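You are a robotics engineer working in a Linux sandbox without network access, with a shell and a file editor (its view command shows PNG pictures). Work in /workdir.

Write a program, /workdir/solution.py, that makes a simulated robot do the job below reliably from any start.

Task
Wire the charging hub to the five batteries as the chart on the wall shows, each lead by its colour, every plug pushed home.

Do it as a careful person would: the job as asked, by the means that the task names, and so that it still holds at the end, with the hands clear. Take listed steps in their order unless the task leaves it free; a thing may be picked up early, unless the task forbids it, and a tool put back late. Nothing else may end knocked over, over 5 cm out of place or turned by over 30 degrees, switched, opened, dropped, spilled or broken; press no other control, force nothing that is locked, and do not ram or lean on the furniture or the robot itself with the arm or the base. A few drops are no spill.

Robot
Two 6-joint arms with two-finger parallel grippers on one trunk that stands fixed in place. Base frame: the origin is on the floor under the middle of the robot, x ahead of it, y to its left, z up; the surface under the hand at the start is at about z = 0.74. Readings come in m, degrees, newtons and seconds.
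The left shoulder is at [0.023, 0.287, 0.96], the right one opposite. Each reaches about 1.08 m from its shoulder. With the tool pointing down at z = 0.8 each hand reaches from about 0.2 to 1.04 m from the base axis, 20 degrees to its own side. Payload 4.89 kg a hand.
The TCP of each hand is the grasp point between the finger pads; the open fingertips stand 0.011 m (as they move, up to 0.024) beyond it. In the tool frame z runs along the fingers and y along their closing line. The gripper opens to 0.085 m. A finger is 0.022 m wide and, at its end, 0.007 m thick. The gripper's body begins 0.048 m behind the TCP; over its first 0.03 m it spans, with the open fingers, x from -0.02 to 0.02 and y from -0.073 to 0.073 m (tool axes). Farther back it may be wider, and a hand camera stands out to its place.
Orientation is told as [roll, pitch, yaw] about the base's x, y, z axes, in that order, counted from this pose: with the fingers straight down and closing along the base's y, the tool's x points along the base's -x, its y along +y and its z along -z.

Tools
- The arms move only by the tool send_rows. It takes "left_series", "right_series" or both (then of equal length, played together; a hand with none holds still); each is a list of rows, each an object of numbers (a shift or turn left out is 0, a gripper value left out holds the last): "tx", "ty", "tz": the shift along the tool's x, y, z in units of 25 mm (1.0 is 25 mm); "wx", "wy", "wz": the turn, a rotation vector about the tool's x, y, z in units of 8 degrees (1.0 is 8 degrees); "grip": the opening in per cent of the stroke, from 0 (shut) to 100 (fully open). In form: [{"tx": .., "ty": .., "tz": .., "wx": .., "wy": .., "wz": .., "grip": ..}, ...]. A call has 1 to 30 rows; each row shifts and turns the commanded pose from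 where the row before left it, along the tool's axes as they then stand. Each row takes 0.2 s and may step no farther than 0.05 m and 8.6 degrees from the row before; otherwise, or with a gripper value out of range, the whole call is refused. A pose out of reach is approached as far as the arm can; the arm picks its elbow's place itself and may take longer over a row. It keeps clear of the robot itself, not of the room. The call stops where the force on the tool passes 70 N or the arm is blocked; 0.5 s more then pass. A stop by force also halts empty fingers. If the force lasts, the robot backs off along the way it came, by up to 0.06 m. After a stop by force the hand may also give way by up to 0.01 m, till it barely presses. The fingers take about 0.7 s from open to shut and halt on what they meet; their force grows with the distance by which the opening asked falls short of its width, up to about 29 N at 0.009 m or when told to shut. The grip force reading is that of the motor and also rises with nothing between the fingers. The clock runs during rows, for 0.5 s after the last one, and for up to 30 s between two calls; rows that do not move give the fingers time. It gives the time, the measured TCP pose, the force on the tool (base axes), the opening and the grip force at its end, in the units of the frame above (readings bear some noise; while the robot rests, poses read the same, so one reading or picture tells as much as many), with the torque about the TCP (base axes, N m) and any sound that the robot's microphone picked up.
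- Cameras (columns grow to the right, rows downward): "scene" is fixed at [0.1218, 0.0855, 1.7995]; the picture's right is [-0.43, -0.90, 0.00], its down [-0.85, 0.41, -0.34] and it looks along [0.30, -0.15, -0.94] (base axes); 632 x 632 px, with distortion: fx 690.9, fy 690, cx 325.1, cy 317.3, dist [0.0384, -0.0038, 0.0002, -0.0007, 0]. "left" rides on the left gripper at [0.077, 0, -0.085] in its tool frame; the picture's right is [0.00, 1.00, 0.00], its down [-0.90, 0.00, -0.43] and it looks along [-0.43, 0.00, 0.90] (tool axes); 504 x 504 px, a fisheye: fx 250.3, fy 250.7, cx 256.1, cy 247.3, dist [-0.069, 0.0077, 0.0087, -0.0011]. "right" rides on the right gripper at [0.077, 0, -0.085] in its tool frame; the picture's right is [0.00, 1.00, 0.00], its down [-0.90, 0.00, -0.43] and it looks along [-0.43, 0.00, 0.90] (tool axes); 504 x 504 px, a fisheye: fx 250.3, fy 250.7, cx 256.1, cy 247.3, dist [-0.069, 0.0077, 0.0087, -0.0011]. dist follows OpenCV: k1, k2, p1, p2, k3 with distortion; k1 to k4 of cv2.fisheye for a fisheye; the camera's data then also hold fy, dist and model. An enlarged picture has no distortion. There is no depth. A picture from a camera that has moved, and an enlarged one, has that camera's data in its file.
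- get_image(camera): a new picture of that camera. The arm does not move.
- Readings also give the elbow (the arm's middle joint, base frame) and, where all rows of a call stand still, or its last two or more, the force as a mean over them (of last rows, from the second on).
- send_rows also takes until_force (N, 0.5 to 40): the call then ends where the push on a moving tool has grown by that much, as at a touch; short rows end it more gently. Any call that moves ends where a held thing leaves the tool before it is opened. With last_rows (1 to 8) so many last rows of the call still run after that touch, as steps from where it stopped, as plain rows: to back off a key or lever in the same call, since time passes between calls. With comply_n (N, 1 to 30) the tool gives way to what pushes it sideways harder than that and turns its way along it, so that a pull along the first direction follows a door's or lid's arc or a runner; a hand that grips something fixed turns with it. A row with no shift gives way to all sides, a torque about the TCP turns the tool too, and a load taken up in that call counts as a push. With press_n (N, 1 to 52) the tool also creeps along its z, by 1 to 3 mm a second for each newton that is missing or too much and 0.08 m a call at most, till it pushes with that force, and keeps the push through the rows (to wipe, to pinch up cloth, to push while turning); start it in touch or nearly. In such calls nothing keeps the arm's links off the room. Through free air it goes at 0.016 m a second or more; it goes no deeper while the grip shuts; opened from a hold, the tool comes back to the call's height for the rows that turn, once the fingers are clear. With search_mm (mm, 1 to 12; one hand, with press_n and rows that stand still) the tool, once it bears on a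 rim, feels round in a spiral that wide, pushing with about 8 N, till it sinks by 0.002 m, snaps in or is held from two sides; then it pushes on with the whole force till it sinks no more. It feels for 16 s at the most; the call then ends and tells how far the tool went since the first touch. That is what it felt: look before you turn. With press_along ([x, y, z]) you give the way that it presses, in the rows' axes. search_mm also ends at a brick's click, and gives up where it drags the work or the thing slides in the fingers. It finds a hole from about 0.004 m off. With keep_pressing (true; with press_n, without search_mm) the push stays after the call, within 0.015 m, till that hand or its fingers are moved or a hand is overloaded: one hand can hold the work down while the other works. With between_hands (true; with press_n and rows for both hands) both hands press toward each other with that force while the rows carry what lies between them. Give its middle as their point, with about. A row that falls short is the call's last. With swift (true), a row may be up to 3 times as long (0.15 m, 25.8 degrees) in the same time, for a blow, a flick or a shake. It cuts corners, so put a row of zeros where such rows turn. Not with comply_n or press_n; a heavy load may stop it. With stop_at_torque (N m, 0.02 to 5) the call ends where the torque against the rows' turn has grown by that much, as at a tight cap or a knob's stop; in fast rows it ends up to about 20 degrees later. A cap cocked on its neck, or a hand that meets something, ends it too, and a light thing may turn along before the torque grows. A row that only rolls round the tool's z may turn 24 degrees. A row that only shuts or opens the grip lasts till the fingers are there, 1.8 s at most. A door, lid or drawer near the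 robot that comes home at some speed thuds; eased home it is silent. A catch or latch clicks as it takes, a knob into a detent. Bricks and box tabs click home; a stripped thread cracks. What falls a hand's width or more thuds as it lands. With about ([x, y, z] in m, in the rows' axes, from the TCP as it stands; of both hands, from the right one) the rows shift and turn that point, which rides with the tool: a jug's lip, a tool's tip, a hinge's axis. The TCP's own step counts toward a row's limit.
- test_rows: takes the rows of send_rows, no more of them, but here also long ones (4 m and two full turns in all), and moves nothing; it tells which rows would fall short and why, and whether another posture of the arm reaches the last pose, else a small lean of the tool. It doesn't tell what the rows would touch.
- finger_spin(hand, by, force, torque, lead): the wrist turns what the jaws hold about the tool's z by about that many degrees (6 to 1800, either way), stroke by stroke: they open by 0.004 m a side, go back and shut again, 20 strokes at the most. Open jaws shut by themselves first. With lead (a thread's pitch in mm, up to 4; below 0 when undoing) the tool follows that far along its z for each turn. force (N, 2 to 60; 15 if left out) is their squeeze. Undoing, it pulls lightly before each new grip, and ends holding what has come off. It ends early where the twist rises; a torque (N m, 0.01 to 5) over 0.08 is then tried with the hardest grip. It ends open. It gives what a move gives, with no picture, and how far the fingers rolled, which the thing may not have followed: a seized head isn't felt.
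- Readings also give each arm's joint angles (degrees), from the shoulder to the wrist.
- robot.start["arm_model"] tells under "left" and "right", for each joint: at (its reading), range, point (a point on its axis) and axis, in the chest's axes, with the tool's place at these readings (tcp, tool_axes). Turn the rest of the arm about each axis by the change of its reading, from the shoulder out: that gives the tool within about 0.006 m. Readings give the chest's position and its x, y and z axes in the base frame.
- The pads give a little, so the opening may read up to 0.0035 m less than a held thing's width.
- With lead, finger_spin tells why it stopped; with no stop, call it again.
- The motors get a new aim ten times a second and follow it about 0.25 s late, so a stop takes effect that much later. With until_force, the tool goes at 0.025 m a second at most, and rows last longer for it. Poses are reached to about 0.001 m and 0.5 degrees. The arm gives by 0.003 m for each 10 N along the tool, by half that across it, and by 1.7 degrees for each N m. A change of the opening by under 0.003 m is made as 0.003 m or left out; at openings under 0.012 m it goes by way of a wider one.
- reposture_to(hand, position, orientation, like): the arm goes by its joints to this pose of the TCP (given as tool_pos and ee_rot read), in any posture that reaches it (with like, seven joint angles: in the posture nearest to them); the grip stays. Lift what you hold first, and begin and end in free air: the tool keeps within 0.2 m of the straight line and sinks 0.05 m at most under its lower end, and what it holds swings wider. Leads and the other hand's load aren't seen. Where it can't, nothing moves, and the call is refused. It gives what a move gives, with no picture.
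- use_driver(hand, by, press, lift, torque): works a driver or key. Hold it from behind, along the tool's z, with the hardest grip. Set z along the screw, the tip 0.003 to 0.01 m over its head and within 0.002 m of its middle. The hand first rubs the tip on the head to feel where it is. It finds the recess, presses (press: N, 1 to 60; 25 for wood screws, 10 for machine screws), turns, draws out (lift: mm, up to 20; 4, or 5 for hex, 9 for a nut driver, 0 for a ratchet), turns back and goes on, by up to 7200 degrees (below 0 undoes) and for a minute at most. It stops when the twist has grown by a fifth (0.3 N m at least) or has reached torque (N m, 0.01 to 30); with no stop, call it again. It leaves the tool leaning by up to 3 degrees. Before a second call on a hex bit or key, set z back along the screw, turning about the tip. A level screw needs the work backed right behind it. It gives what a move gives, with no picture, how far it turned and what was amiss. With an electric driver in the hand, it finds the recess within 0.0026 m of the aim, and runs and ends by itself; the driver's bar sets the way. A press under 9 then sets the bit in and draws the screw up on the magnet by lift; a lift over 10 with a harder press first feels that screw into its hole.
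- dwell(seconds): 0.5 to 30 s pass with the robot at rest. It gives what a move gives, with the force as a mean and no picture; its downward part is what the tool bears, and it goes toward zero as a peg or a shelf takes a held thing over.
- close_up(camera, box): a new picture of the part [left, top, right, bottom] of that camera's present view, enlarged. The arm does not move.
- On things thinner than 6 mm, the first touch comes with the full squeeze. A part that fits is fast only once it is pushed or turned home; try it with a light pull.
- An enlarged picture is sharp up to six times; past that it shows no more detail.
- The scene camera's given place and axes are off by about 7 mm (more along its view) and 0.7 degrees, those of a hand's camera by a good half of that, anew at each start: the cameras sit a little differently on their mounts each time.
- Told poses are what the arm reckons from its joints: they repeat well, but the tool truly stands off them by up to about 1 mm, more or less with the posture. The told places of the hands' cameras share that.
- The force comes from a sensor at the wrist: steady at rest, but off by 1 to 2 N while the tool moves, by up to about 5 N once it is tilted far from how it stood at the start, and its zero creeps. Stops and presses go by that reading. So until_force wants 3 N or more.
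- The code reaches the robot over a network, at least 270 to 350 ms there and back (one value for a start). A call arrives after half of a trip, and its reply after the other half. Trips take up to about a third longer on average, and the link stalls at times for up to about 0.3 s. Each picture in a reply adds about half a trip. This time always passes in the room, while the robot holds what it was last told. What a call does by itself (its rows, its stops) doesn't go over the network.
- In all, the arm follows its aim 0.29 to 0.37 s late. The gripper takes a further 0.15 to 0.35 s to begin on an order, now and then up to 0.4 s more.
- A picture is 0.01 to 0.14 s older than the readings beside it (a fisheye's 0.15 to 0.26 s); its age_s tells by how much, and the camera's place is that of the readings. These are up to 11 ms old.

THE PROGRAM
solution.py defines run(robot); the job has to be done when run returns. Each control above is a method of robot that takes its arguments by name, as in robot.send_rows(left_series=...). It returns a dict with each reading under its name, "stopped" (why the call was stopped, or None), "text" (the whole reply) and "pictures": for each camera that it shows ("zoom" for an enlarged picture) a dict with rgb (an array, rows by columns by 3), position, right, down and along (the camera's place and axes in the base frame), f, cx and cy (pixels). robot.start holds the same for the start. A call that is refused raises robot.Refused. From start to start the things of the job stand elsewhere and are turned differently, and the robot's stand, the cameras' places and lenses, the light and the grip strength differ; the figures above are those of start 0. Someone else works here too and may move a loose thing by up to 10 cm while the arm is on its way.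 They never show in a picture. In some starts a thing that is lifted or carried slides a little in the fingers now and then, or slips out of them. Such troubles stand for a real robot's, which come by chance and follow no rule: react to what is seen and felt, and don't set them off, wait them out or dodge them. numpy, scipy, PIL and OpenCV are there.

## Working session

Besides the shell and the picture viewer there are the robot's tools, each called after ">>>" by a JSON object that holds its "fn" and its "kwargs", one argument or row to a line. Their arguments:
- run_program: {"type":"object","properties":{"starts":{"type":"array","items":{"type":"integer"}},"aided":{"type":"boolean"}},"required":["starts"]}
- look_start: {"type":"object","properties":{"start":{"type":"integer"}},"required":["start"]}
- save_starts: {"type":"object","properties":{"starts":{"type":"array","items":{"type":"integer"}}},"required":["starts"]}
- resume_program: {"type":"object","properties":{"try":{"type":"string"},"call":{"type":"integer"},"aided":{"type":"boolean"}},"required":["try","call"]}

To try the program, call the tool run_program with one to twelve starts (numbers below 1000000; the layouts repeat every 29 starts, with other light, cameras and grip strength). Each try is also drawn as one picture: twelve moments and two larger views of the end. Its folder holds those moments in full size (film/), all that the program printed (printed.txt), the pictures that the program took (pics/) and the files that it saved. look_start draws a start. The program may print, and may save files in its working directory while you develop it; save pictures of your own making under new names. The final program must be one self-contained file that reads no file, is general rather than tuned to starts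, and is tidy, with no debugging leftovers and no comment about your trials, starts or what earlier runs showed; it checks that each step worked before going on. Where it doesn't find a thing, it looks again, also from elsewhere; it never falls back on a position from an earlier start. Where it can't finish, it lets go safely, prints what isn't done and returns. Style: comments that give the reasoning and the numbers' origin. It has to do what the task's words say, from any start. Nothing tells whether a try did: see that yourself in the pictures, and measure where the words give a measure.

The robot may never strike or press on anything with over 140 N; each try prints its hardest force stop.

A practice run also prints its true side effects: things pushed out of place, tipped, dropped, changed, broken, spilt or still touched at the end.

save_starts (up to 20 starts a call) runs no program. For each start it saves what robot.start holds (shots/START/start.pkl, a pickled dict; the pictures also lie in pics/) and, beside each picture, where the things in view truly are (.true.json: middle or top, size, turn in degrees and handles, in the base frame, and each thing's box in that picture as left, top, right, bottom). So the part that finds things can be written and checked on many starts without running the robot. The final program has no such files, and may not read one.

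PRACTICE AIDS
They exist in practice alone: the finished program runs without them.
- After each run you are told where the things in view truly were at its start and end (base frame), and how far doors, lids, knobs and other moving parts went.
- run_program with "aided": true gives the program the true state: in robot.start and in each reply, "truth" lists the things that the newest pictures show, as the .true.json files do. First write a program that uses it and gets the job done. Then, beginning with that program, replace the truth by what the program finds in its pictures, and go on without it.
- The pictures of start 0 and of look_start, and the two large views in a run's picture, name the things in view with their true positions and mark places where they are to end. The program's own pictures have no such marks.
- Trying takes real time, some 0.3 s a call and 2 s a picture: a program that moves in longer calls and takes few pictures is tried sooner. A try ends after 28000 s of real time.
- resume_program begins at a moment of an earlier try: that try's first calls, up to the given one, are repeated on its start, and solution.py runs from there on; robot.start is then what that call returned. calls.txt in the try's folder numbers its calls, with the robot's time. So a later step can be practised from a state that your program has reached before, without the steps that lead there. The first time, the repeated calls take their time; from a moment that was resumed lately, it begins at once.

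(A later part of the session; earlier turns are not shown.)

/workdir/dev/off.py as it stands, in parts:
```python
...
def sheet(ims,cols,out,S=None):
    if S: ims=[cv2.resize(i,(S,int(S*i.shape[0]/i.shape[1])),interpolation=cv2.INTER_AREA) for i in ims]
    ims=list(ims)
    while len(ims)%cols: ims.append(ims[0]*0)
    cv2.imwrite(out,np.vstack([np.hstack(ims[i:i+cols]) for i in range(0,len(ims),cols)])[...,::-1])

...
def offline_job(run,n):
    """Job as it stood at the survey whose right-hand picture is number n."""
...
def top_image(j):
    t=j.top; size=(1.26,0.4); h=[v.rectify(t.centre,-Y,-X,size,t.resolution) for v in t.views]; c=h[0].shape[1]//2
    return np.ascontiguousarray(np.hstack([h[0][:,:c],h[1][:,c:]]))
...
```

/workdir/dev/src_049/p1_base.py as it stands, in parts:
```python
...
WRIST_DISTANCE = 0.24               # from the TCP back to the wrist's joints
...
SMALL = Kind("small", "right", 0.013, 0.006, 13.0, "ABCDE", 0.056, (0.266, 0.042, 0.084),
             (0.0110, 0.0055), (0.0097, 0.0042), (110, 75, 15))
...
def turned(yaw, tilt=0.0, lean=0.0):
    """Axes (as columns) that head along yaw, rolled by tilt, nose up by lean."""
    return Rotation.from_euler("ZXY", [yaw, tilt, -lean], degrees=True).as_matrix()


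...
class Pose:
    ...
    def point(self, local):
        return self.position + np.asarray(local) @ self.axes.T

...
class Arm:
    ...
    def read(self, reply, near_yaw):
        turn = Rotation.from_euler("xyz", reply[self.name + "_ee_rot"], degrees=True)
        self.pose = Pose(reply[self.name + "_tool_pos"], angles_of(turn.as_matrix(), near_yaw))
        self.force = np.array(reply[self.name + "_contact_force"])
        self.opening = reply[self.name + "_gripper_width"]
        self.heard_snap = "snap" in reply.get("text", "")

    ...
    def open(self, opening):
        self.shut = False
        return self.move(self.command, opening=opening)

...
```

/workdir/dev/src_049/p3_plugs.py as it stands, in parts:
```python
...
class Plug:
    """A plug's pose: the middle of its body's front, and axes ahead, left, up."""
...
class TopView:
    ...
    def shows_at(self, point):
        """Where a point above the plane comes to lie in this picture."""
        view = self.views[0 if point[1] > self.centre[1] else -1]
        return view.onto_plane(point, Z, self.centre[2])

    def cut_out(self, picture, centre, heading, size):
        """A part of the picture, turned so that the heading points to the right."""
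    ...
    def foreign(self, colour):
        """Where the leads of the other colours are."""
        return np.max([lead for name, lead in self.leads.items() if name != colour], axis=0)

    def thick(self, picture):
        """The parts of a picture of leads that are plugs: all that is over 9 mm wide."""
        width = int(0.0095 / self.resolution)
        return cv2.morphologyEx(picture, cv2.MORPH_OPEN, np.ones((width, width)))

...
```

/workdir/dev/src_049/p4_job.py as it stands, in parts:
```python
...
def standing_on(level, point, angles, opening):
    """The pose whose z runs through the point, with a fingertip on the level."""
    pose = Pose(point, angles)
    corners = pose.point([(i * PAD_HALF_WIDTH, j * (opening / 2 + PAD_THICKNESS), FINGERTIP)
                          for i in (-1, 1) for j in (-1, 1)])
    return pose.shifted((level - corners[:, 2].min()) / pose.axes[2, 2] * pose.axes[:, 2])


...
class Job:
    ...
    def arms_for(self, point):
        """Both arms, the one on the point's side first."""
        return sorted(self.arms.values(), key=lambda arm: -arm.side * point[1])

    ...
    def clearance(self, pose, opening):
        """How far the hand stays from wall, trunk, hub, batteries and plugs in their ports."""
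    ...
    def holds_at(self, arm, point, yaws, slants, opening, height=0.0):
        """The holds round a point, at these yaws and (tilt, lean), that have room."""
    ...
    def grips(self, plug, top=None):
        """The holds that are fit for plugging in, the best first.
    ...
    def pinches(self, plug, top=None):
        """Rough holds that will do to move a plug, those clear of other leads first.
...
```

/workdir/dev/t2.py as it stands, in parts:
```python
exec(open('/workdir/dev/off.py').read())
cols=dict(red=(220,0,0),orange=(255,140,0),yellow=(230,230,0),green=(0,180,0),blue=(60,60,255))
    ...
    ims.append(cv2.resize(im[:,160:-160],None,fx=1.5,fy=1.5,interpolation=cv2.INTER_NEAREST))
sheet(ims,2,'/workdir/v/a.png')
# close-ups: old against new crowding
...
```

```bash
cd /workdir; cat dev/dbg0.py dev/dbg.py; cat dev/src/p3_plugs.py
```

```text
# ======================= DEBUG (development only) =======================
import pickle as _pk, time as _time
np.set_printoptions(precision=4,suppress=True,linewidth=220)
_N=[0]; _T0=_time.time(); _TRUTH={}
def keep(tag,view,**kw):
    _N[0]+=1; name=f'v{_N[0]:03d}_{tag}'
    _pk.dump(dict(picture=view.picture,truth=dict(_TRUTH),**kw),open(name+'.pkl','wb'))
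    cv2.imwrite(name+'.jpg',view.rgb[...,::-1]); return name
class Spy:
    def __init__(s,robot): s.r=robot; s.start=robot.start; s.Refused=robot.Refused; s.n=0; s.t=0; s.last=None
    def __getattr__(s,name):
        f=getattr(s.r,name)
        def g(**kw):
            r=f(**kw); s.n+=1; s.t=r.get('t',s.t); s.last=r
            if r.get('truth') is not None and name in('get_image','close_up'):
                _TRUTH.clear(); _TRUTH.update({t['name']:t for t in r['truth']})
            if r.get('stopped') and 'changed by as much' not in r['stopped']: print(f'   [call {s.n} t {s.t}] STOPPED',r['stopped'])
            h=[l for l in r.get('text','').split('\n') if l.startswith('heard')]
            if h: print(f'   [call {s.n} t {s.t}]',h)
            return r
        return g

import sys as _sys
def _fmt(v):
    if isinstance(v,Plug): return f'<{v.colour} {v.kind.name} {np.round(v.middle*1000,1)} a{np.round([v.heading,v.roll,v.pitch],1)}>'
    if isinstance(v,Pose): return f'<{np.round(v.position*1000,1)} {np.round(v.angles,1)}>'
    if isinstance(v,Arm): return v.name
    if isinstance(v,Kind): return v.name
    if isinstance(v,(View,TopView)): return '_'
    if isinstance(v,(tuple,list)): return '('+', '.join(map(_fmt,v))+')'
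    if isinstance(v,(float,np.floating)): return f'{v:.4f}'
    return str(v)
_D=[0]; _J=[None]
def _say(*a): print(f'{_J[0].robot.n:4d} {_J[0].robot.t:6.1f} '+'  '*_D[0]+' '.join(map(_fmt,a)),flush=True)
def _trace(cls,name,before=True,extra=None):
    f=getattr(cls,name)
    def g(self,*a,**k):
        if before: _say(name,*a)
        _D[0]+=1
        try: r=f(self,*a,**k)
        finally: _D[0]-=1
        _say(name,'->',r,*(extra(self,a,r) if extra else ())); return r
    setattr(cls,name,g)
def _true(p):
    t=_TRUTH.get(f'{p.colour} {p.kind.name} plug')
    if not t: return ()
    return ('err',np.round(((p.tip+p.tail)/2-t['centre'])*1000,1),'true yaw',(t['yaw']+270)%360-180,'tilt',t['tilt'],t['foot_top_z'])
_zoom,_look=Arm.zoom,Arm.look
def _z(self,p,r):
    v=_zoom(self,p,r); v.name=keep(_sys._getframe(1).f_code.co_name.strip('<>'),v,err=self.mount_error,chroma=self.bench_chroma,pose=(self.pose.position,self.pose.angles),point=p,bench=_J[0].bench); return v
def _l(self):
    v=_look(self); j=_J[0]; v.name=keep('look_'+self.name,v,err=self.mount_error,chroma=self.bench_chroma,ports={k.name:p for k,p in j.ports.items()},home=[(c,k.name) for c,k in j.plugged],chart={(c,k.name):n for (c,k),n in j.chart.items()}); return v
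Arm.zoom,Arm.look=_z,_l
def _draw(view,p,guess,**kw):
    im=view.rgb.copy()
    for q in p.solids()[:2]: cv2.polylines(im,[cv2.convexHull((view.project(q)*16).astype(np.int32))],True,(255,255,255),1,cv2.LINE_AA,4)
    cv2.imwrite(view.name+'.jpg',im[...,::-1])
    d=_pk.load(open(view.name+'.pkl','rb')); d['guess']=(guess.colour,guess.kind.name,guess.front,guess.axes); d.update(kw); _pk.dump(d,open(view.name+'.pkl','wb'))
_fit=Outline.fit; _best=[0]
def _f(self,guess,spread,contact=None):
    p,s=_fit(self,guess,spread,contact)
    if spread is LYING or spread is TUMBLED: p.__dict__['share']=s
    else:
        _say('fit',self.view.name,p,round(s,2),'moved',np.round((p.front-guess.front)@guess.axes*1000,1),*_true(p)); _draw(self.view,p,guess)
    return p,s
Outline.fit=_f
_fl=fit_loose_plug
def fit_loose_plug(view,rough,kinds,bench):
    p=_fl(view,rough,kinds,bench)
    if p: _say('loose',view.name,p,round(p.__dict__.get('share',0),2),*_true(p))
    else: _say('loose NONE',view.name,rough)
    _draw(view,p or rough,rough,kinds=[k.name for k in kinds]); return p
_fp=find_port
def find_port(view,kind,guess,reach,margin=0.003):
    r=_fp(view,kind,guess,reach,margin)
    if margin<0.003: _say('port',None if r is None else np.round((r-guess)*1000,2))
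    return r
_mv=Arm.move
def _m(self,*path,**k):
    r=_mv(self,*path,**k); fr=_sys._getframe(1)
    if fr.f_code.co_name in('shift','relax'): fr=fr.f_back
    who=fr.f_code.co_name
    if who=='open' and fr.f_back.f_code.co_name=='seize': _say('light ->',self.opening,'asked',k['opening'],'force',_J[0].robot.last.get(self.name+'_grip_force'))
    elif who=='close': _say('close ->',self.opening,_J[0].robot.last.get(self.name+'_grip_force'),'z',round((self.pose.position[2]-FINGERTIP-_J[0].bench)*1000,1))
    elif who in('push_home','plug_in'):
        L=(fr if who=='plug_in' else fr.f_back).f_locals
        if L['held']: _say(' ',k.get('until_force',''),r,'tip',np.round((L['held'].carried(ORIGIN,self.pose).tip-L['port'])*1000,1),np.round(self.pose.angles,1),'F',self.force,self.opening)
    elif not r and 'until_force' not in k: _say('MOVE FAILED',who,self,self.pose,path[-1],self.force)
    elif not r and who in('carry','tow'): _say('FORCE STOP',who,self,self.pose,path[-1],self.force)
    return r
Arm.move=_m
_mt=move_together
def move_together(paths,*a,**k):
    r=_mt(paths,*a,**k)
    if len(paths)==2 and all(a.shut for a in paths): _say('joint',r,*[x for a in paths for x in (a.pose,a.force,a.opening)])
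    return r
_cr=Arm.can_reach
def _c(self,*p):
    r=_cr(self,*p)
    if not r: _say('NO REACH',self,p[-1],[v[:150] for k,v in _J[0].robot.last.items() if 'fall short' in k])
    return r
Arm.can_reach=_c
_trace(Job,'next_lead',False)
for _n in('pick_up','put_down','drag_out','tow','plug_in','inspect','move_aside','plug_in_again','hidden_plugs','tip_over'): _trace(Job,_n)
_trace(Job,'touch_down',False,lambda s,a,r:(a[0],a[1]))
_trace(Job,'carry',False,lambda s,a,r:(a[2],))
_trace(Job,'find_ports',False,lambda s,a,r:([p[[0,4]].ravel() for p in s.ports.values()],[x.mount_error for x in s.arms.values()]))
_trace(Job,'find_chart',False,lambda s,a,r:(''.join(f'{c[0]}{k.labels[n]} ' for (c,k),n in sorted(s.chart.items())),))
_sv=Job.survey
def _s(self,**k):
    r=_sv(self,**k)
    _say('survey',f'v{_N[0]:03d} real {_time.time()-_T0:.0f}',' '.join(f'{p.colour[0]}{p.kind.name[0].upper()}({(p.middle[0]-self.middle[0])*1000:.0f},{p.middle[1]*1000:.0f},{p.heading:.0f})' for p in r),'' if len(r)+len(self.plugged)==10 else 'MISSING')
    return r
Job.survey=_s
_run=run
def run(robot):
    robot=Spy(robot); init=Job.__init__
    def i(self,r): init(self,r); _J[0]=self
    Job.__init__=i
    import io,contextlib
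    log=open('log.txt','w'); real=_sys.stdout
    try:
        with contextlib.redirect_stdout(log): _run(robot)
    finally:
        log.close(); T=open('log.txt').read(); j=_J[0]
        print('home',len(j.plugged-j.short.keys()),'steps',sum(j.tries.values()),'drags',T.count('drag_out -> True'),'tows',T.count('tow -> True'),'putdowns',T.count('put_down ->'),'asides',T.count('move_aside -> True'),'snaps',T.count('heard: snap'),'pops',T.count('heard: pop'),'failedmoves',T.count('MOVE FAILED'),'real',round(_time.time()-_T0))
        for l in T.split('\n'):
            if l.startswith('Not done') or l.startswith('Stopped') or 'STOPPED' in l: print(l[:170])
# --- Plugs -------------------------------------------------------------------
@dataclass(frozen=True, eq=False)
class Plug:
    """A plug's pose: the middle of its body's front, and axes ahead, left, up."""
    colour: str
    kind: Kind
    front: np.ndarray
    axes: np.ndarray

    @property
    def key(self):
        return self.colour, self.kind

    @property
    def heading(self):
        return heading_of(self.axes[:, 0])

    @property
    def pitch(self):
        return np.degrees(np.arcsin(self.axes[2, 0]))

    @property
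    def roll(self):
        return np.degrees(np.arctan2(self.axes[2, 1], self.axes[2, 2]))

    @property
    def on_its_side(self):
        return abs(self.roll) > 45

    @property
    def middle(self):
        return self.ahead(-BODY_LENGTH / 2)

    @property
    def tip(self):
        return self.ahead(self.kind.blade)

    @property
    def tail(self):
        return self.ahead(-BODY_LENGTH - SLEEVE_LENGTH)

    def ahead(self, distance):
        return self.front + distance * self.axes[:, 0]

    def width_between(self, tilt):
        """The most that its body can measure between pads of this tilt."""
        doubt = 15 if abs(self.roll) > 3 else 0     # a picture tells a roll only roughly
        angles = np.radians(self.roll - tilt + np.linspace(-doubt, doubt, 7))
        return max(self.kind.width * abs(np.cos(angles)) + BODY_THICKNESS * abs(np.sin(angles)))

    def solids(self):
        return [self.front + points @ self.axes.T for points in plug_solids(self.kind)]

    def lowest(self):
        return min(self.solids()[0][:, 2].min(), self.tip[2] - BLADE_THICKNESS / 2)

    def moved(self, shift=(0.0, 0.0, 0.0), turn=(0.0, 0.0, 0.0)):
        """Shifted along its own axes and turned about its middle."""
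        axes = self.axes @ Rotation.from_rotvec(turn, degrees=True).as_matrix()
        front = self.middle + self.axes @ shift + BODY_LENGTH / 2 * axes[:, 0]
        return replace(self, front=front, axes=axes)

    def carried(self, start, end):
        """This plug after a ride with the tool from one pose to another."""
        turn = end.axes @ start.axes.T
        return replace(self, front=end.position + turn @ (self.front - start.position),
                       axes=turn @ self.axes)


@lru_cache(maxsize=None)
def plug_solids(kind):
    """Points on a plug's convex parts: rounded body, sleeve, start of the cord."""
    signs = np.array([(i, j, k) for i in (-1, 1) for j in (-1, 1) for k in (-1, 1)])
    arc = np.array([unit(np.array(v, float)) for v in np.ndindex(3, 3, 3) if max(v) == 2])
    core = np.array([BODY_LENGTH, kind.width, BODY_THICKNESS]) / 2 - BODY_ROUNDING
    body = (signs[:, None] * (core + BODY_ROUNDING * arc)).reshape(-1, 3) - BODY_LENGTH / 2 * X
    phase = np.linspace(0, 2 * np.pi, 16, endpoint=False)[:, None]
    ring = np.cos(phase) * Y + np.sin(phase) * Z
    tail = BODY_LENGTH + SLEEVE_LENGTH
    sleeve = np.vstack([SLEEVE_RADII[0] * ring - BODY_LENGTH * X,
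                        SLEEVE_RADII[1] * ring - tail * X])
    cord = np.vstack([CORD_RADIUS * ring - tail * X, CORD_RADIUS * ring - (tail + 0.02) * X])
    return body, sleeve, cord


def covering(course, places):
    """From 0 to 1, how surely a lead on that course is in the fingers' way at each place."""
    gaps = np.linalg.norm(course[:, :2] - places[..., None, :2], axis=-1).min(-1)
    return np.interp(gaps, (0.02, 0.05), (1, 0))


# A place on a cord: how far it is from the plug, and which way the plug lies.
CordPlace = namedtuple("CordPlace", "length point heading shows")


class TopView:
    """The lead colours on a level plane, seen from above with +x upward.

    Of two views, the first gives the left half and the second the right half.
    From afar cords are blurred and pale; such count too in the range of x that
    is given as bare, where nothing but the bench lies behind them.
    """

    def __init__(self, views, centre, size, resolution, bare=(0.0, 0.0)):
        self.views, self.centre, self.resolution = views, np.array(centre, float), resolution
        halves = [colour_strengths(view.rectify(self.centre, -Y, -X, size, resolution),
                                   view.bench_chroma) for view in views]
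        rows, columns = halves[0]["red"].shape
        self.middle = (np.array([columns, rows]) - 1) / 2
        self.strength = {
            colour: np.hstack([halves[0][colour][:, :columns // 2],
                               halves[-1][colour][:, columns // 2:]]).clip(0, 1)
            for colour in COLOURS}
        # A lead ends at half its own strength.  Grey things reach about 0.3.
        smooth = {colour: cv2.GaussianBlur(strength, (0, 0), 0.6)
                  for colour, strength in self.strength.items()}
        peak = cv2.dilate(np.max(list(smooth.values()), axis=0), np.ones((5, 5)))
        x = self.centre[0] - plane_grid(size, resolution)[1]
        least = np.maximum(0.55 * peak, np.where((bare[0] < x) & (x < bare[1]), 0.12, 0.4))
        self.leads = {colour: (strength > least).astype(np.float32)
                      for colour, strength in smooth.items()}

    def points(self, pixels):
        offset = (np.asarray(pixels) - self.middle) * self.resolution
        return self.centre - offset[..., :1] * Y - offset[..., 1:] * X

    def pixels(self, points):
        return self.middle - (np.asarray(points) - self.centre)[..., 1::-1] / self.resolution

    def sample(self, picture, points):
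        pixels = self.pixels(points).astype(np.float32)
        values = cv2.remap(picture, pixels.reshape(1, -1, 2), None, cv2.INTER_LINEAR)
        return values.reshape(pixels.shape[:-1])

    def shows_at(self, point):
        """Where a point above the plane comes to lie in this picture."""
        view = self.views[0 if point[1] > self.centre[1] else -1]
        return view.onto_plane(point, Z, self.centre[2])

    def cut_out(self, picture, centre, heading, size):
        """A part of the picture, turned so that the heading points to the right."""
        half = np.round(np.array(size) / self.resolution / 2).astype(int)
        sin, cos = np.sin(np.radians(heading)), np.cos(np.radians(heading))
        turn = np.array([[-sin, cos], [-cos, -sin]])
        warp = np.column_stack([turn, self.pixels(centre) - turn @ half])
        return cv2.warpAffine(picture, warp, tuple(2 * half + 1),
                              flags=cv2.INTER_LINEAR | cv2.WARP_INVERSE_MAP)

    def foreign(self, colour):
        """Where the leads of the other colours are."""
        return np.max([lead for name, lead in self.leads.items() if name != colour], axis=0)

    def thick(self, picture):
        """The parts of a picture of leads that are plugs: all that is over 9 mm wide."""
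        width = int(0.0095 / self.resolution)
        return cv2.morphologyEx(picture, cv2.MORPH_OPEN, np.ones((width, width)))

    def crowding(self, plug, other=None):
        """What lies where the fingers must go: (blocked, cord at left, cord at right).

        Fingers can stand on a cord beside the plug, but neither on one that
        comes off its top nor on another plug.  All other leads count, unless the
        colour of one is given.
        """
        size, half_width = (0.05, 0.066), plug.kind.width / 2
        foreign = self.leads[other] if other else self.foreign(plug.colour)
        foreign = self.cut_out(foreign, self.shows_at(plug.ahead(-GRIP_PLACE)), plug.heading, size)
        thick = self.thick(foreign)
        a, b = plane_grid(size, self.resolution)
        beside = abs(a) < PAD_HALF_WIDTH + 0.002
        under_fingers = beside & (abs(b) < half_width + GRIP_PLAY + PAD_THICKNESS + 0.001)
        cords = [foreign[under_fingers & (side * b < 0)].mean() > 0.025 for side in (1, -1)]
        over = (abs(b) < half_width - 0.0015) & (beside | (any(cords) & (0 < a) & (a < GRIP_PLACE)))
        return foreign[over].mean() > 0.05 or thick[under_fingers].mean() > 0.01, *cords

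    @lru_cache(maxsize=16)
    def trace_cord(self, plug):
        """Follow the cord from a plug in steps of 6 mm for as long as it shows."""
        point, heading, places = self.shows_at(plug.tail), plug.heading, []
        turns, reach = np.arange(-32, 33, 4), np.arange(0.003, 0.02, 0.002)[:, None, None]
        for length in np.arange(0.006, CORD_LENGTH, 0.006):
            angles = np.radians(heading + turns)
            ways = -np.column_stack([np.cos(angles), np.sin(angles), 0 * angles])
            seen = self.sample(self.strength[plug.colour], point + reach * ways)
            best = np.argmax(seen.mean(0) - abs(turns) / 400)   # straight on where it is hidden
            point, heading = point + 0.006 * ways[best], heading + turns[best]
            places.append(CordPlace(length, point, heading, seen[:3, best].min() > 0.16))
            if len(places) > 8 and not any(place.shows for place in places[-9:]):
                break
        while places and not places[-1].shows:
            places.pop()
        return places

    def covered_at(self, plug, others):
        """How near to the plug the lead of the other plugs lies on top of this one.

        Where two cords meet, their colours blend into a third; so the other
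        lead counts only where its own trace comes by.
        """
        places = [(0.0, plug.ahead(-back)) for back in np.arange(0.002, 0.04, 0.002)]
        places += [(place.length, place.point + forth * turned(place.heading)[:, 0])
                   for place in self.trace_cord(plug) if not place.shows
                   for forth in (-0.001, 0.001, 0.003)]
        lengths, points = map(np.array, zip(*places))
        course = np.array([other.middle for other in others]
                          + [place.point for other in others for place in self.trace_cord(other)])
        on_top = self.sample(self.leads[others[0].colour], points) * covering(course, points) > 0.5
        return lengths[on_top].min(initial=np.inf)

    def plugs(self, colour):
        """The plugs of this colour, the most plug-like first.

        A disc of 11 mm nearly fits into a plug's body but not into a cord, so
        only the places that fill half of it need the full pattern.  Gaps that
        other leads' cords cut into the colour are closed first.
        """
        a, b = plane_grid((0.011, 0.011), self.resolution)
        disc = (np.hypot(a, b) <= 0.0055).astype(np.uint8)
        hidden = cv2.dilate(self.foreign(colour), np.ones((3, 3))) > 0
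        strength = np.where(hidden, cv2.morphologyEx(self.strength[colour], cv2.MORPH_CLOSE, disc),
                            self.strength[colour])
        filled = cv2.filter2D(strength, -1, disc / disc.sum())
        found = []
        while len(found) < 4 and filled.max() > 0.5:
            peak = cv2.minMaxLoc(filled)[3]
            found.append(self.match_plug(colour, strength, self.points(peak)))
            for place in (peak, self.pixels(found[-1][1].ahead(-0.02))):
                cv2.circle(filled, np.round(place).astype(int), int(0.026 / self.resolution), 0, -1)
        found.sort(key=itemgetter(0), reverse=True)
        return [plug for score, plug in found if score > 0.72]

    def match_plug(self, colour, strength, near):
        """Score and pose of the best fit of body, sleeve and start of cord.

        The pattern's width suits both kinds, which are told apart later.
        """
        width, half = 0.014, BODY_LENGTH / 2
        a, b = plane_grid((0.064, 0.032), self.resolution)
        half_width = np.select([a > half, a > -half, a > -half - SLEEVE_LENGTH],
                               [-1.0, width / 2, np.mean(SLEEVE_RADII)], CORD_RADIUS)
        pattern = ((half_width - abs(b)) / self.resolution + 0.5).clip(0, 1).astype(np.float32)
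        pattern = cv2.GaussianBlur(pattern, (0, 0), 0.0012 / self.resolution)

        def fit(heading):
            part = self.cut_out(strength, near, heading, (0.092, 0.044))
            return *best_match(cv2.matchTemplate(part, pattern, cv2.TM_CCOEFF_NORMED)), heading

        rough = max(map(fit, range(-180, 180, 15)), key=itemgetter(0))[2]
        score, place, heading = max(map(fit, range(rough - 9, rough + 10, 3)), key=itemgetter(0))
        axes = turned(heading)
        middle = near + axes @ [place[0], -place[1], 0] * self.resolution
        across = self.cut_out(strength, middle, heading, (0.016, 0.03))
        seen_width = (across.mean(1) > across.max() / 2).sum() * self.resolution
        kind = WIDE if seen_width > WIDE.width - 0.001 else SMALL
        return score, Plug(colour, kind, middle + half * axes[:, 0], axes)


def outside_distance(pixels, cloud):
    """How far the pixels lie outside the convex outline of a cloud of pixels."""
    hull = cloud[cv2.convexHull(cloud.astype(np.float32), returnPoints=False).ravel()]
    edges = np.roll(hull, -1, axis=0) - hull
    normals = edges[:, ::-1] * (1, -1) / np.maximum(np.linalg.norm(edges, axis=1), 1e-9)[:, None]
    return (pixels @ normals.T - (hull * normals).sum(1)).max(1)


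# How far a plug may be from its guessed pose (ahead, left, up, roll, pitch, yaw),
# and by how much blur and shade may make its outline fatter or thinner.
LYING = np.array([0.004, 0.004, 0.0005, 1.0, 3.0, 5.0, 0.0002])
TUMBLED = np.array([0.008, 0.006, 0.008, 25.0, 12.0, 10.0, 0.0001])
HELD = np.array([0.004, 0.001, 0.001, 8.0, 5.0, 1.0, 0.0004])
SLID = np.array([0.004, 0.001, 0.004, 8.0, 5.0, 1.0, 0.0004])
IN_PORT = np.array([0.002, 0.002, 0.001, 2.0, 3.0, 6.0, 0.0001])


class Outline:
    """The edge of a plug's colour in an enlarged picture, to fit its shape to."""

    def __init__(self, view, guess):
        self.view = view
        strength = colour_strengths(view.rgb, view.bench_chroma)[guess.colour]
        strength = cv2.GaussianBlur(strength, (0, 0), 1.0)
        inside = np.zeros(strength.shape, np.uint8)
        cv2.fillConvexPoly(inside, self.hull(guess).round().astype(np.int32), 1)
        level = np.percentile(strength[inside > 0], 75) if inside.any() else 0.0
        contours, _ = cv2.findContours((strength > level / 2).astype(np.uint8),
                                       cv2.RETR_EXTERNAL, cv2.CHAIN_APPROX_NONE)
        edge = np.vstack(contours)[::3, 0].astype(float) if level > 0.4 else np.zeros((0, 2))
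        self.edge = edge[np.all((edge > 1) & (edge < np.array(strength.shape[::-1]) - 2), axis=1)]

    def hull(self, plug):
        return cv2.convexHull(self.view.project(plug.solids()[0]).astype(np.float32))

    def distances(self, plug, fatness, pixels):
        """How far the pixels lie outside the plug, and the part that is nearest."""
        parts = [outside_distance(pixels, self.view.project(solid)) for solid in plug.solids()]
        scale = self.view.pixel_size(plug.middle)
        return np.min(parts, axis=0) * scale + fatness, np.argmin(parts, axis=0)

    def fit(self, guess, spread, contact=None):
        """The plug that fits best, and the share of its outline that is borne out.

        One picture tells the distance poorly.  contact helps with that: given a
        plug, it tells how many tolerances that is off what it is known to touch.
        """
        def placed(values):
            steps = values * spread
            # Unbounded, the fatness would let one kind of plug pass for the other.
            return guess.moved(steps[:3], steps[3:6]), np.clip(values[6], -2.5, 2.5) * spread[6]

        def misfit(values, pixels, tolerance):
            plug, fatness = placed(values)
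            errors = np.arctan(self.distances(plug, fatness, pixels)[0] / tolerance) * tolerance
            # Neighbouring pixels err alike: they count as 40 readings good to 0.2 mm.
            return np.concatenate([errors / 0.0002 * np.sqrt(40 / len(pixels)), values,
                                   [contact(plug)] if contact else []])

        values = np.zeros(7)
        for tolerance in (min(0.003, spread[0]), 0.0008, 0.0003):
            distance, part = self.distances(*placed(values), self.edge)
            pixels = self.edge[(abs(distance) < 2.5 * tolerance) & (part < 2)]  # the cord may bend
            if len(pixels) < 20:
                return guess, 0.0
            values = least_squares(misfit, values, args=(pixels, tolerance), method="lm",
                                   xtol=1e-3, ftol=1e-3, max_nfev=120).x
        plug, fatness = placed(values)
        distance, part = self.distances(plug, fatness, self.edge)
        borne_out = 3 * np.sum((abs(distance) < 0.0005) & (part == 0))  # every third pixel is kept
        return plug, borne_out / cv2.arcLength(self.hull(plug), True)


def fit_loose_plug(view, rough, kinds, bench):
    """A loose plug's kind and pose, or None.

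    Mostly it lies flat.  But its cord is springy and may turn it on its side or
    hold its tail up; then it still touches the bench somewhere.
    """
    def resting(kind, roll, pitch):
        plug = replace(rough, kind=kind).moved(turn=(0, -pitch, 0)).moved(turn=(roll, 0, 0))
        seen_at = view.onto_plane(plug.middle, Z, plug.middle[2] + bench - plug.lowest())
        return replace(plug, front=plug.front + seen_at - plug.middle)

    def contact(plug):
        return (plug.lowest() - bench) / 0.001

    def best(fits):
        return max(fits, key=itemgetter(1))

    outline = Outline(view, rough)
    plug, share = best(outline.fit(resting(kind, 0, 0), LYING) for kind in kinds)
    if share < 0.8:
        other, other_share = best(
            outline.fit(resting(kind, roll, pitch), TUMBLED, contact)
            for kind in kinds for roll, pitch in ((90, 0), (0, -15), (50, -15), (-50, -15)))
        if other_share > share + 0.08:      # more freedom always fits a little better
            plug, share = other, other_share
    if abs(plug.roll) > 90:     # both faces are alike
        plug = plug.moved(turn=(180, 0, 0))
    return plug if share > 0.45 else None
```

```bash
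cd /workdir; cat dev/off.py; ls runs/049_start143 | grep -i "look" | tail -30; grep -l "MOVE FAILED" runs/04*/log.txt runs/03*/log.txt | while read f; do echo $f $(grep -c "MOVE FAILED" $f) $(grep "MOVE FAILED" $f | awk '{print $5}' | sort | uniq -c | tr '\n' ' '); done
```

```text
import glob,pickle,time,sys
for f in sorted(glob.glob('/workdir/dev/src/p*.py')): exec(open(f).read())
np.set_printoptions(precision=4,suppress=True,linewidth=220)
KN={k.name:k for k in KINDS}
def L(f): return pickle.load(open(f,'rb'))
def draw(view,plug,im=None,col=(255,255,255)):
    im=view.rgb.copy() if im is None else im
    for s in plug.solids()[:2]:
        cv2.polylines(im,[cv2.convexHull((view.project(s)*16).astype(np.int32))],True,col,1,cv2.LINE_AA,4)
    return im
def sheet(ims,cols,out,S=None):
    if S: ims=[cv2.resize(i,(S,int(S*i.shape[0]/i.shape[1])),interpolation=cv2.INTER_AREA) for i in ims]
    ims=list(ims)
    while len(ims)%cols: ims.append(ims[0]*0)
    cv2.imwrite(out,np.vstack([np.hstack(ims[i:i+cols]) for i in range(0,len(ims),cols)])[...,::-1])

def V(d): return View(d['picture'],d['err'],d['chroma'])
def roll(p): return np.degrees(np.arctan2(p.axes[2,1],p.axes[2,2]))

import types
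def offline_job(run,n):
    """Job as it stood at the survey whose right-hand picture is number n."""
    while not glob.glob(f'/workdir/runs/{run}/v{n:03d}_look_right.pkl'): n-=1
    dl,dr=L(glob.glob(f'/workdir/runs/{run}/v{n-1:03d}_look_left.pkl')[0]),L(glob.glob(f'/workdir/runs/{run}/v{n:03d}_look_right.pkl')[0])
    j=Job(types.SimpleNamespace(start=L('/workdir/shots/0/start.pkl')))
    j.ports={KN[k]:p for k,p in dl['ports'].items()}; j.middle=np.mean([p[2] for p in j.ports.values()],axis=0); j.bench=j.middle[2]-PORT_HEIGHT
    j.chart={(c,KN[k]):n for (c,k),n in dl['chart'].items()}; j.plugged={(c,KN[k]) for c,k in dl['home']}
    j.withdraw=lambda **k:None; j.check_port=lambda key:None
    for arm,d in zip(j.arms.values(),(dl,dr)): arm.look=(lambda d=d:V(d))
    return j,j.survey()
def top_image(j):
    t=j.top; size=(1.26,0.4); h=[v.rectify(t.centre,-Y,-X,size,t.resolution) for v in t.views]; c=h[0].shape[1]//2
    return np.ascontiguousarray(np.hstack([h[0][:,:c],h[1][:,c:]]))
def dot(j,im,p,col=(255,255,255),r=1): cv2.circle(im,tuple(np.round(j.top.pixels(p)).astype(int)),r,col,-1)
v065_look_right.jpg
v065_look_right.pkl
v066_look_left.jpg
v066_look_left.pkl
v067_look_right.jpg
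v067_look_right.pkl
v068_look_left.jpg
v068_look_left.pkl
v069_look_right.jpg
v069_look_right.pkl
v070_look_left.jpg
v070_look_left.pkl
v071_look_right.jpg
v071_look_right.pkl
v072_look_left.jpg
v072_look_left.pkl
v073_look_right.jpg
v073_look_right.pkl
v075_look_left.jpg
v075_look_left.pkl
v076_look_right.jpg
v076_look_right.pkl
v081_look_left.jpg
v081_look_left.pkl
v082_look_right.jpg
v082_look_right.pkl
v084_look_left.jpg
v084_look_left.pkl
v085_look_right.jpg
v085_look_right.pkl
runs/042_start52/log.txt 1 1 make_room
runs/042_start53/log.txt 1 1 move_aside
runs/043_start69/log.txt 1 1 make_room
runs/043_start83/log.txt 1 1 make_room
runs/045_start100/log.txt 1 1 carry
runs/049_start143/log.txt 14 14 make_room
runs/030_start26/log.txt 1 1 lift
runs/034_start10/log.txt 1 1 move_aside
runs/034_start23/log.txt 2 1 let_go 1 touch_down
runs/034_start8/log.txt 1 1 move_aside
```

```bash
cd /workdir; cat > /tmp/a.py <<'E'
exec(open('/workdir/dev/off.py').read())
ims=[]
for n in (54,76,85):
    j,loose=offline_job('049_start143',n)
    ims.append(top_image(j))
    p=[q for q in loose if q.key==('blue',SMALL)][0]
    print(n,p.middle,p.heading,len(j.grips(p)),len(j.pinches(p)))
    top=j.top; foreign=top.foreign('blue'); obst=foreign+10*top.thick(foreign)
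    for skew,along in ((0,0),(0,-9),(0,9),(25,0),(-25,0),(0,-16),(0,16)):
        yaw=(p.heading+skew+180)%360-180; point=p.middle+0.001*along*p.axes[:,0]; opening=p.kind.width+0.006+0.0005*abs(skew)
        cl=top.cut_out(obst,top.shows_at(point),yaw,(0.022,opening+0.014)).mean()
        arm=j.arms[SMALL]; s=''
        for lean in (0,20,-20,30,-30,-40,-50):
            pose=standing_on(j.bench+0.002,point+0.0002*lean*turned(yaw)[:,0],(yaw,0,lean),opening)
            w=np.hypot(*(pose.point([0,0,-WRIST_DISTANCE])-arm.shoulder)[:2])
            s+=f' {lean}:{w:.3f}/{j.clearance(pose,opening)*1000:.0f}'
        print('  ',skew,along,round(cl,2),s)
sheet(ims,1,'/workdir/v/a.png')
E
python /tmp/a.py; grep -h "MOVE FAILED" runs/04[235]*/log.txt | sed -E 's/ +/ /g' | cut -c1-200
```

```text
54 [ 0.22   -0.3544  0.746 ] -89.99999999999999 0 1
   0 0 0.0  0:0.173/9 20:0.221/5 -20:0.161/5 30:0.250/2 -30:0.171/2 -40:0.188/-3 -50:0.208/-3
   0 -9 0.0  0:0.177/9 20:0.227/5 -20:0.161/5 30:0.257/2 -30:0.168/2 -40:0.184/-3 -50:0.202/-3
   0 9 0.0  0:0.170/9 20:0.214/5 -20:0.163/5 30:0.243/2 -30:0.175/2 -40:0.193/-3 -50:0.213/-3
   25 0 0.0  0:0.173/2 20:0.189/-11 -20:0.197/10 30:0.209/-18 -30:0.219/13 -40:0.244/17 -50:0.269/20
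   -25 0 0.0  0:0.173/2 20:0.243/10 -20:0.124/-5 30:0.280/13 -30:0.117/-10 -40:0.123/-13 -50:0.137/-22
   0 -16 0.0  0:0.180/9 20:0.232/5 -20:0.160/5 30:0.263/2 -30:0.166/2 -40:0.180/-3 -50:0.198/-3
   0 16 0.0  0:0.168/9 20:0.210/5 -20:0.164/5 30:0.238/2 -30:0.178/2 -40:0.197/-3 -50:0.218/-3
76 [ 0.221  -0.3661  0.746 ] -89.99999999999999 0 0
   0 0 0.0  0:0.170/9 20:0.213/6 -20:0.164/6 30:0.242/2 -30:0.177/2 -40:0.195/-2 -50:0.216/-2
   0 -9 0.0  0:0.173/9 20:0.219/6 -20:0.163/6 30:0.249/2 -30:0.173/2 -40:0.190/-2 -50:0.210/-2
   0 9 0.0  0:0.167/9 20:0.208/6 -20:0.166/6 30:0.235/2 -30:0.181/2 -40:0.201/-2 -50:0.222/-2
   25 0 0.0  0:0.170/3 20:0.181/-11 -20:0.199/11 30:0.200/-17 -30:0.223/13 -40:0.249/17 -50:0.275/21
   -25 0 0.0  0:0.170/3 20:0.237/11 -20:0.127/-5 30:0.273/13 -30:0.124/-9 -40:0.132/-13 -50:0.147/-22
   0 -16 0.0  0:0.175/9 20:0.224/6 -20:0.162/6 30:0.254/2 -30:0.171/2 -40:0.187/-2 -50:0.206/-2
   0 16 0.0  0:0.165/9 20:0.203/6 -20:0.168/6 30:0.230/2 -30:0.184/2 -40:0.205/-2 -50:0.227/-2
85 [ 0.2197 -0.3377  0.746 ] -89.99999999999999 1 1
   0 0 0.0  0:0.180/9 20:0.232/5 -20:0.160/5 30:0.263/2 -30:0.166/2 -40:0.180/-3 -50:0.197/-3
   0 -9 0.0  0:0.184/9 20:0.239/5 -20:0.160/5 30:0.270/2 -30:0.164/2 -40:0.176/-3 -50:0.192/-3
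   0 9 0.0  0:0.176/9 20:0.226/5 -20:0.160/5 30:0.256/2 -30:0.169/2 -40:0.184/-3 -50:0.203/-3
   25 0 0.0  0:0.180/2 20:0.202/-11 -20:0.196/10 30:0.224/-18 -30:0.216/13 -40:0.239/17 -50:0.262/19
   -25 0 0.0  0:0.180/2 20:0.253/10 -20:0.123/-5 30:0.291/13 -30:0.111/-10 -40:0.112/-13 -50:0.123/-23
   0 -16 0.0  0:0.188/9 20:0.244/5 -20:0.160/5 30:0.276/2 -30:0.162/2 -40:0.173/-3 -50:0.188/-3
   0 16 0.0  0:0.173/9 20:0.221/5 -20:0.161/5 30:0.251/2 -30:0.171/2 -40:0.188/-3 -50:0.207/-3
 201 351.8 MOVE FAILED make_room left <[411.9 130.1 864.3] [ -0.1 0.2 -16.7]> <[413. 129.8 864.7] [ -0.2 0.4 -16.6]> [-0.2 0.3 -0.9]
 107 169.9 MOVE FAILED move_aside left <[422.7 251.2 824.1] [ 77.8 -0.3 -49.8]> <[419.9 234. 865.3] [ 77.5 0. -50. ]> [-0.6 3.8 -1. ]
 271 474.2 MOVE FAILED make_room right <[ 322.5 -339.2 882.7] [-34.3 -5.4 26.9]> <[ 322.1 -371.7 883. ] [-34.4 -5.3 27. ]> [-0.4 1. -1.2]
 217 363.2 MOVE FAILED make_room right <[ 309.2 -319. 883.6] [-31.7 -5.2 26.9]> <[ 309.3 -372.1 883.6] [-31.8 -5.3 26.8]> [ 0.3 0.2 -0.1]
 322 576.1 MOVE FAILED carry left <[456.4 -8.5 865.7] [-0.5 0.1 -1.4]> <[455.6 -8.2 865.3] [-0.3 0.1 -1.1]> [ 0.2 0.5 -1.3]
```

View /workdir/v/a.png

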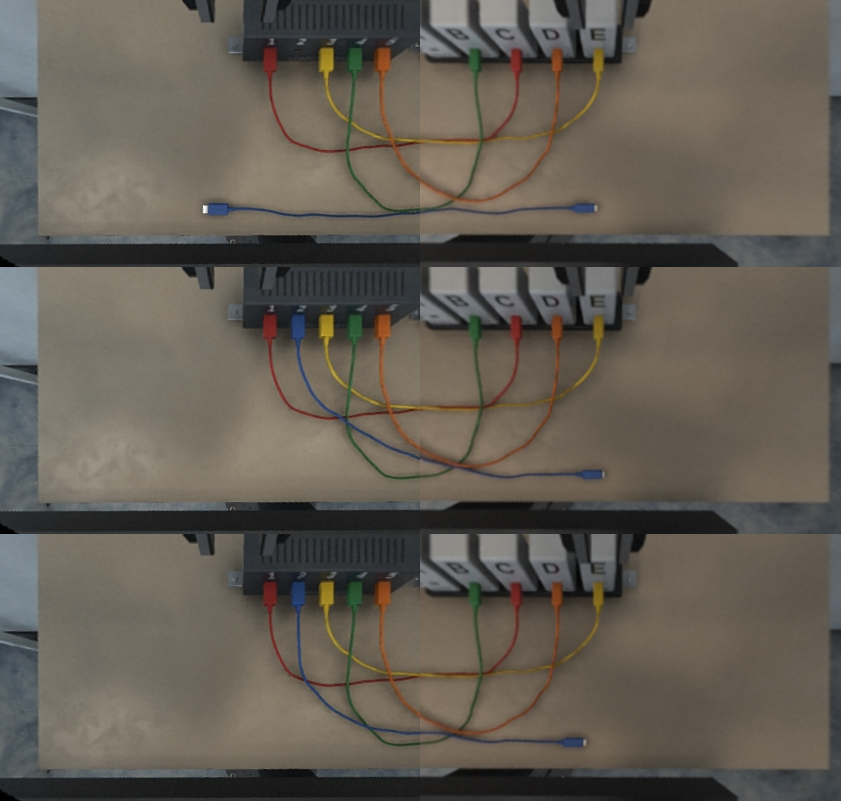

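```bash
cd /workdir; cat > /tmp/b.py <<'E'
exec(open('/workdir/dev/off.py').read())
j,loose=offline_job('049_start143',54)
print([a.shoulder for a in j.arms.values()])
def ok(p,revs,slants):
    n=0
    for rev in revs:
      for skew,along in ((0,0),(0,-9),(0,9),(25,0),(-25,0)):
        yaw=(p.heading+skew+rev+180)%360-180; point=p.middle+0.001*along*p.axes[:,0]; opening=p.kind.width+0.006+0.0005*abs(skew)
        if abs(yaw)<160 and next(j.holds_at(j.arms_for(point)[0],point,[yaw],slants,opening,0.002),None): return True
    return False
S=[(0,l) for l in (0,20,-20,30,-30,-40,-50)]
T=S+[(t,l) for t in (8,-8) for l in (0,30,-50)]
xs=np.arange(0.19,0.31,0.015); ys=np.arange(-0.25,-0.56,-0.03)
for name,revs,sl in (('now',(0,),S),('tilt',(0,),T),('rev',(0,180),S)):
    print(name)
    for x in xs[::-1]:
        row=''
        for y in ys:
            row+=' '+''.join('.' if ok(Plug('blue',SMALL,np.array([x,y,0.7445])+0.015*turned(h)[:,0],turned(h)),revs,sl) else '#' for h in (-150,-120,-90,-60,-30,0,90))
        print(f'{x:.3f}',row)
E
time python /tmp/b.py
```

```text
[array([0.0599, 0.4202, 0.9599]), array([ 0.0599, -0.4198,  0.9599])]
now
0.295  ....... ....... ....... ....... ....... ....... ....... ....... ....... ....... .......
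0.280  ....... ....... ....... ....... ....... ....... ....... ....... ....... ....... .......
0.265  ....... ....... ....... ....... ....... ....... ....... ....... ....... ....... .......
0.250  ....... ....... ....... ....... ....... ....... ....... ....... ....... ....... .......
0.235  ....... ....... ....... ....... ....... ....... ....... ....... ....... ....... .......
0.220  ....... ....... ....... ....... ..#.... ....... .#..... .#..... .#..... .#..... .#.....
0.205  ....... ....... ....... ....... ..#.... ##..... ##..... ##....# ##....# ##..... ##.....
0.190  ..#...# ..#...# ..#...# ..#...# ###...# ###...# ###...# ###...# ###...# ###...# ###...#
tilt
0.295  ....... ....... ....... ....... ....... ....... ....... ....... ....... ....... .......
0.280  ....... ....... ....... ....... ....... ....... ....... ....... ....... ....... .......
0.265  ....... ....... ....... ....... ....... ....... ....... ....... ....... ....... .......
0.250  ....... ....... ....... ....... ....... ....... ....... ....... ....... ....... .......
0.235  ....... ....... ....... ....... ....... ....... ....... ....... ....... ....... .......
0.220  ....... ....... ....... ....... ....... ....... ....... ....... ....... ....... .......
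0.205  ....... ....... ....... ....... ....... ....... .#..... .#..... .#..... .#..... .......
0.190  ..#.... ..#.... ..#.... ..#.... .##.... ##..... ##..... ##....# ##....# ##....# .#....#
rev
0.295  ....... ....... ....... ....... ....... ....... ....... ....... ....... ....... .......
0.280  ....... ....... ....... ....... ....... ....... ....... ....... ....... ....... .......
0.265  ....... ....... ....... ....... ....... ....... ....... ....... ....... ....... .......
0.250  ....... ....... ....... ....... ....... ....... ....... ....... ....... ....... .......
0.235  ....... ....... ....... ....... ....... ....... ....... ....... ....... ....... .......
0.220  ....... ....... ....... ....... ....... ....... ....... ....... ....... ....... .......
0.205  ....... ....... ....... ....... ....... ....... ....... ....... ....... ....... .......
0.190  ..#...# ..#...# ..#...# ..#...# ..#...# ..#...# ..#...# ..#...# ..#...# ..#...# ..#...#
real	0m17.823s
user	0m17.427s
sys	0m0.316s
```

```bash
cd /workdir; cat > /tmp/c.py <<'E'
import re,glob,numpy as np
rows=[]
for f in sorted(glob.glob('runs/04[2359]_*/log.txt')):
    T=open(f).read().split('\n'); ins=False; last={}
    for l in T:
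        if re.search(r'\d inspect$',l.strip()) or l.rstrip().endswith(' inspect'): ins=True; last={}
        m=re.search(r'fit (v\d+)_check_port <(\w+) (\w+) \[(.*?)\] a\[(.*?)\]> ([\d.]+) moved \[(.*?)\] err \[(.*?)\] true yaw ([-\d.]+) tilt (\d+)',l)
        if m and ins:
            a=np.array(m[5].split(),float); s=float(m[6]); k=(m[2],m[3])
            if k not in last or s>last[k][2]: last[k]=(a[0],a[2],s,(float(m[9])+90)%180-90,float(m[7].split()[0]),f[5:17],k)
        if 'inspect ->' in l: ins=False; rows+=list(last.values())
a=np.array([r[:5] for r in rows])
print(len(a))
ok=abs(a[:,3])<=1
print('straight n',ok.sum(),'meas |heading| pct',np.percentile(abs(a[ok,0]),[50,90,99,100]),'pitch',np.percentile(abs(a[ok,1]),[50,90,99,100]),'moved',np.percentile(a[ok,4],[0,1,50,100]))
for r in rows:
    if abs(r[3])>1 or abs(r[0])>2.2: print(r)
E
python /tmp/c.py
```

```text
550
straight n 540 meas |heading| pct [0.4 0.9 2.1 2.5] pitch [1.2   2.9   5.322 5.7  ] moved [-0.8  3.6  4.1  6.9]
(np.float64(-2.5), np.float64(5.7), 0.76, 0.0, 4.3, '042_start34/', ('red', 'wide'))
(np.float64(-2.5), np.float64(5.0), 0.84, 0.0, 4.0, '042_start36/', ('red', 'wide'))
(np.float64(-13.4), np.float64(0.8), 0.86, -14.0, 2.5, '042_start52/', ('red', 'small'))
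(np.float64(-2.3), np.float64(3.2), 0.93, 0.0, 4.3, '042_start52/', ('red', 'wide'))
(np.float64(-13.8), np.float64(-0.3), 0.85, -14.0, 3.2, '042_start53/', ('yellow', 'small'))
(np.float64(2.5), np.float64(1.7), 0.84, 2.0, 1.3, '043_start76/', ('blue', 'small'))
(np.float64(5.3), np.float64(1.4), 0.89, 5.0, 3.3, '045_start100', ('yellow', 'wide'))
(np.float64(-14.4), np.float64(0.7), 0.85, -14.0, 3.1, '045_start100', ('yellow', 'small'))
(np.float64(-14.5), np.float64(1.0), 0.85, -14.0, 3.2, '045_start100', ('yellow', 'small'))
(np.float64(0.2), np.float64(0.0), 0.0, 81.0, 0.0, '045_start97/', ('blue', 'wide'))
(np.float64(3.1), np.float64(2.7), 0.92, 3.0, 3.7, '049_start129', ('yellow', 'wide'))
(np.float64(-12.3), np.float64(0.1), 0.85, -13.0, 3.3, '049_start129', ('yellow', 'small'))
(np.float64(3.1), np.float64(2.5), 0.9, 3.0, 3.6, '049_start129', ('yellow', 'wide'))
(np.float64(-2.4), np.float64(5.2), 0.81, 0.0, 4.0, '049_start137', ('red', 'wide'))
```

```bash
cd /workdir; for r in 049_start129 045_start100 042_start53 042_start52 043_start76; do echo == $r; sed -E 's/ +/ /g; s/0000//g; s/\[ /[/g' runs/$r/log.txt | grep -E "heard|plug_in (left|right)|plug_in_again <|inspect|STOPPED" | awk '{ if ($0 ~ /plug_in (left|right)/) printf "\n%s %s %s %s: ", $1,$5,$6,""; else if ($0 ~ /heard/) printf "%s%s ", $2, $NF; else printf "\n%s", substr($0,1,110) }'; echo; done; grep -E "yellow wide" runs/049_start129/log.txt | grep check_port | sed -E 's/ +/ /g' | cut -c1-200; ls runs/049_start129 | grep -v "^v[0-9]"
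```

```text
== 049_start129

114 <yellow wide : 121snap'] 
123 <yellow small : 
146 <yellow small : 154snap'] 
177 <red small : 184snap'] 
186 <red wide : 194snap'] 
216 <blue wide : 223snap'] 
225 <blue small : 233snap'] 
256 <green wide : 263snap'] 
265 <green small : 273snap'] 
295 <orange wide : 302snap'] 
304 <orange small : 312snap'] 
 314 590.0 inspect
 326 594.1 inspect -> False
 326 594.1 plug_in_again <yellow small [475.9 -424.4 774. ] a[-12.3 0.1 0.1]>334pop'] 
334 <yellow small : 342snap'] 
 345 640.3 inspect
 357 644.6 inspect -> True
== 045_start100

114 <yellow wide : 121snap'] 
124 <yellow small : 132snap'] 
156 <red small : 163snap'] 
165 <red wide : 173snap'] 
196 <blue wide : 203snap'] 
206 <blue small : 214snap'] 
238 <green wide : 245snap'] 
248 <green small : 256snap'] 
279 <orange wide : 286snap'] 
289 <orange small : 297snap'] 
 300 545.6 inspect
 312 549.8 inspect -> False
 312 549.8 plug_in_again <yellow wide [476.9 -6.7 776.7] a[5.3 -0.5 1.4]>320pop'] 
320 <yellow wide : 
 [call 322 t 576.1] STOPPED stopped in row 3 (left hand): the held thing left the tool; the commanded pose is 
357 <yellow wide : 365snap'] 
 368 668.7 inspect
 380 673.3 inspect -> False
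 380 673.3 plug_in_again <yellow small [475.9 -423.8 774.9] a[-14.5 -0.3 1. ]>388pop'] 
388 <yellow small : 396snap'] 
 399 721.3 inspect
 411 725.3 inspect -> True
== 042_start53

67 <green wide : 74snap'] 
76 <green small : 84snap'] 
 [call 107 t 169.9] STOPPED stopped in row 5 (left hand): the held thing left the tool; the commanded pose is 
129 <yellow wide : 136snap'] 
139 <yellow small : 147snap'] 
170 <red wide : 178snap'] 
181 <red small : 189snap'] 
211 <blue wide : 218snap'] 
221 <blue small : 229snap'] 
253 <orange small : 260snap'] 
263 <orange wide : 271snap'] 
 274 470.3 inspect
 286 475.0 inspect -> False
 286 475.0 plug_in_again <yellow small [526.5 -274.6 774.4] a[-13.8 0.1 -0.3]>294pop'] 
294 <yellow small : 302snap'] 
 305 519.0 inspect
 317 522.5 inspect -> True
== 042_start52

 [call 57 t 84.8] STOPPED stopped in row 1 (left hand): the held thing left the tool; the commanded pose is no
88 <yellow wide : 95snap'] 
97 <yellow small : 113snap'] 
136 <red wide : 143snap'] 
146 <red small : 154snap'] 
178 <green wide : 
200 <green small : 
 [call 201 t 351.8] STOPPED stopped in row 3 (left hand): the held thing left the tool; the commanded pose is 208snap'] 
 [call 333 t 522.1] STOPPED stopped in row 7 (right hand): the held thing left the tool; the commanded pose is333thud'] 
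335 <orange wide : 343snap'] 
 [call 357 t 564.0] STOPPED stopped in row 4 (right hand): the held thing left the tool; the commanded pose is357thud'] 
357 <orange small : 
 [call 372 t 588.5] STOPPED stopped in row 4 (right hand): the held thing left the tool; the commanded pose is
372 <orange small : 
387 <orange small : 394snap'] 410pop'] 
429 <red wide : 437snap'] 
452 <green wide : 459snap'] 
499 <blue wide : 506snap'] 
508 <blue small : 516snap'] 
 519 865.9 inspect
 531 870.7 inspect -> False
 531 870.7 plug_in_again <red small [426.3 -261.7 774.7] a[-13.4 2.8 0.8]>539pop'] 
539 <red small : 547snap'] 
 550 914.5 inspect
 562 918.3 inspect -> True
== 043_start76

124 <yellow wide : 131snap'] 
133 <yellow small : 141snap'] 
163 <blue wide : 170snap'] 
172 <blue small : 
204 <red wide : 211snap'] 
214 <red small : 222snap'] 
245 <orange wide : 252snap'] 
254 <orange small : 262snap'] 
284 <green wide : 291snap'] 
293 <green small : 309snap'] 
 311 553.5 inspect
 323 557.5 inspect -> False
 323 557.5 plug_in_again <blue small [424.9 -3.1 774.2] a[2.5 -0.7 1.7]>
332 <blue small : 339snap'] 
 341 598.1 inspect
 353 602.5 inspect -> True
 319 594.1 fit v068_check_port <yellow wide [477.8 -6.9 777. ] a[ 3.1 -0.2 2.7]> 0.9200 moved [ 3.7 -0.1 1.1] err [ 1.3 -1. 0.9] true yaw 3.0000 tilt 90 (0.7710, 0.7810)
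 350 644.6 fit v079_check_port <yellow wide [477.7 -6.9 776.9] a[ 3.1 -0.3 2.5]> 0.9000 moved [3.6 0. 1. ] err [ 1.2 -0.9 0.9] true yaw 3.0000 tilt 90 (0.7710, 0.7810)
calls.txt
film
film.png
log.txt
pics
printed.txt
solution.py
```

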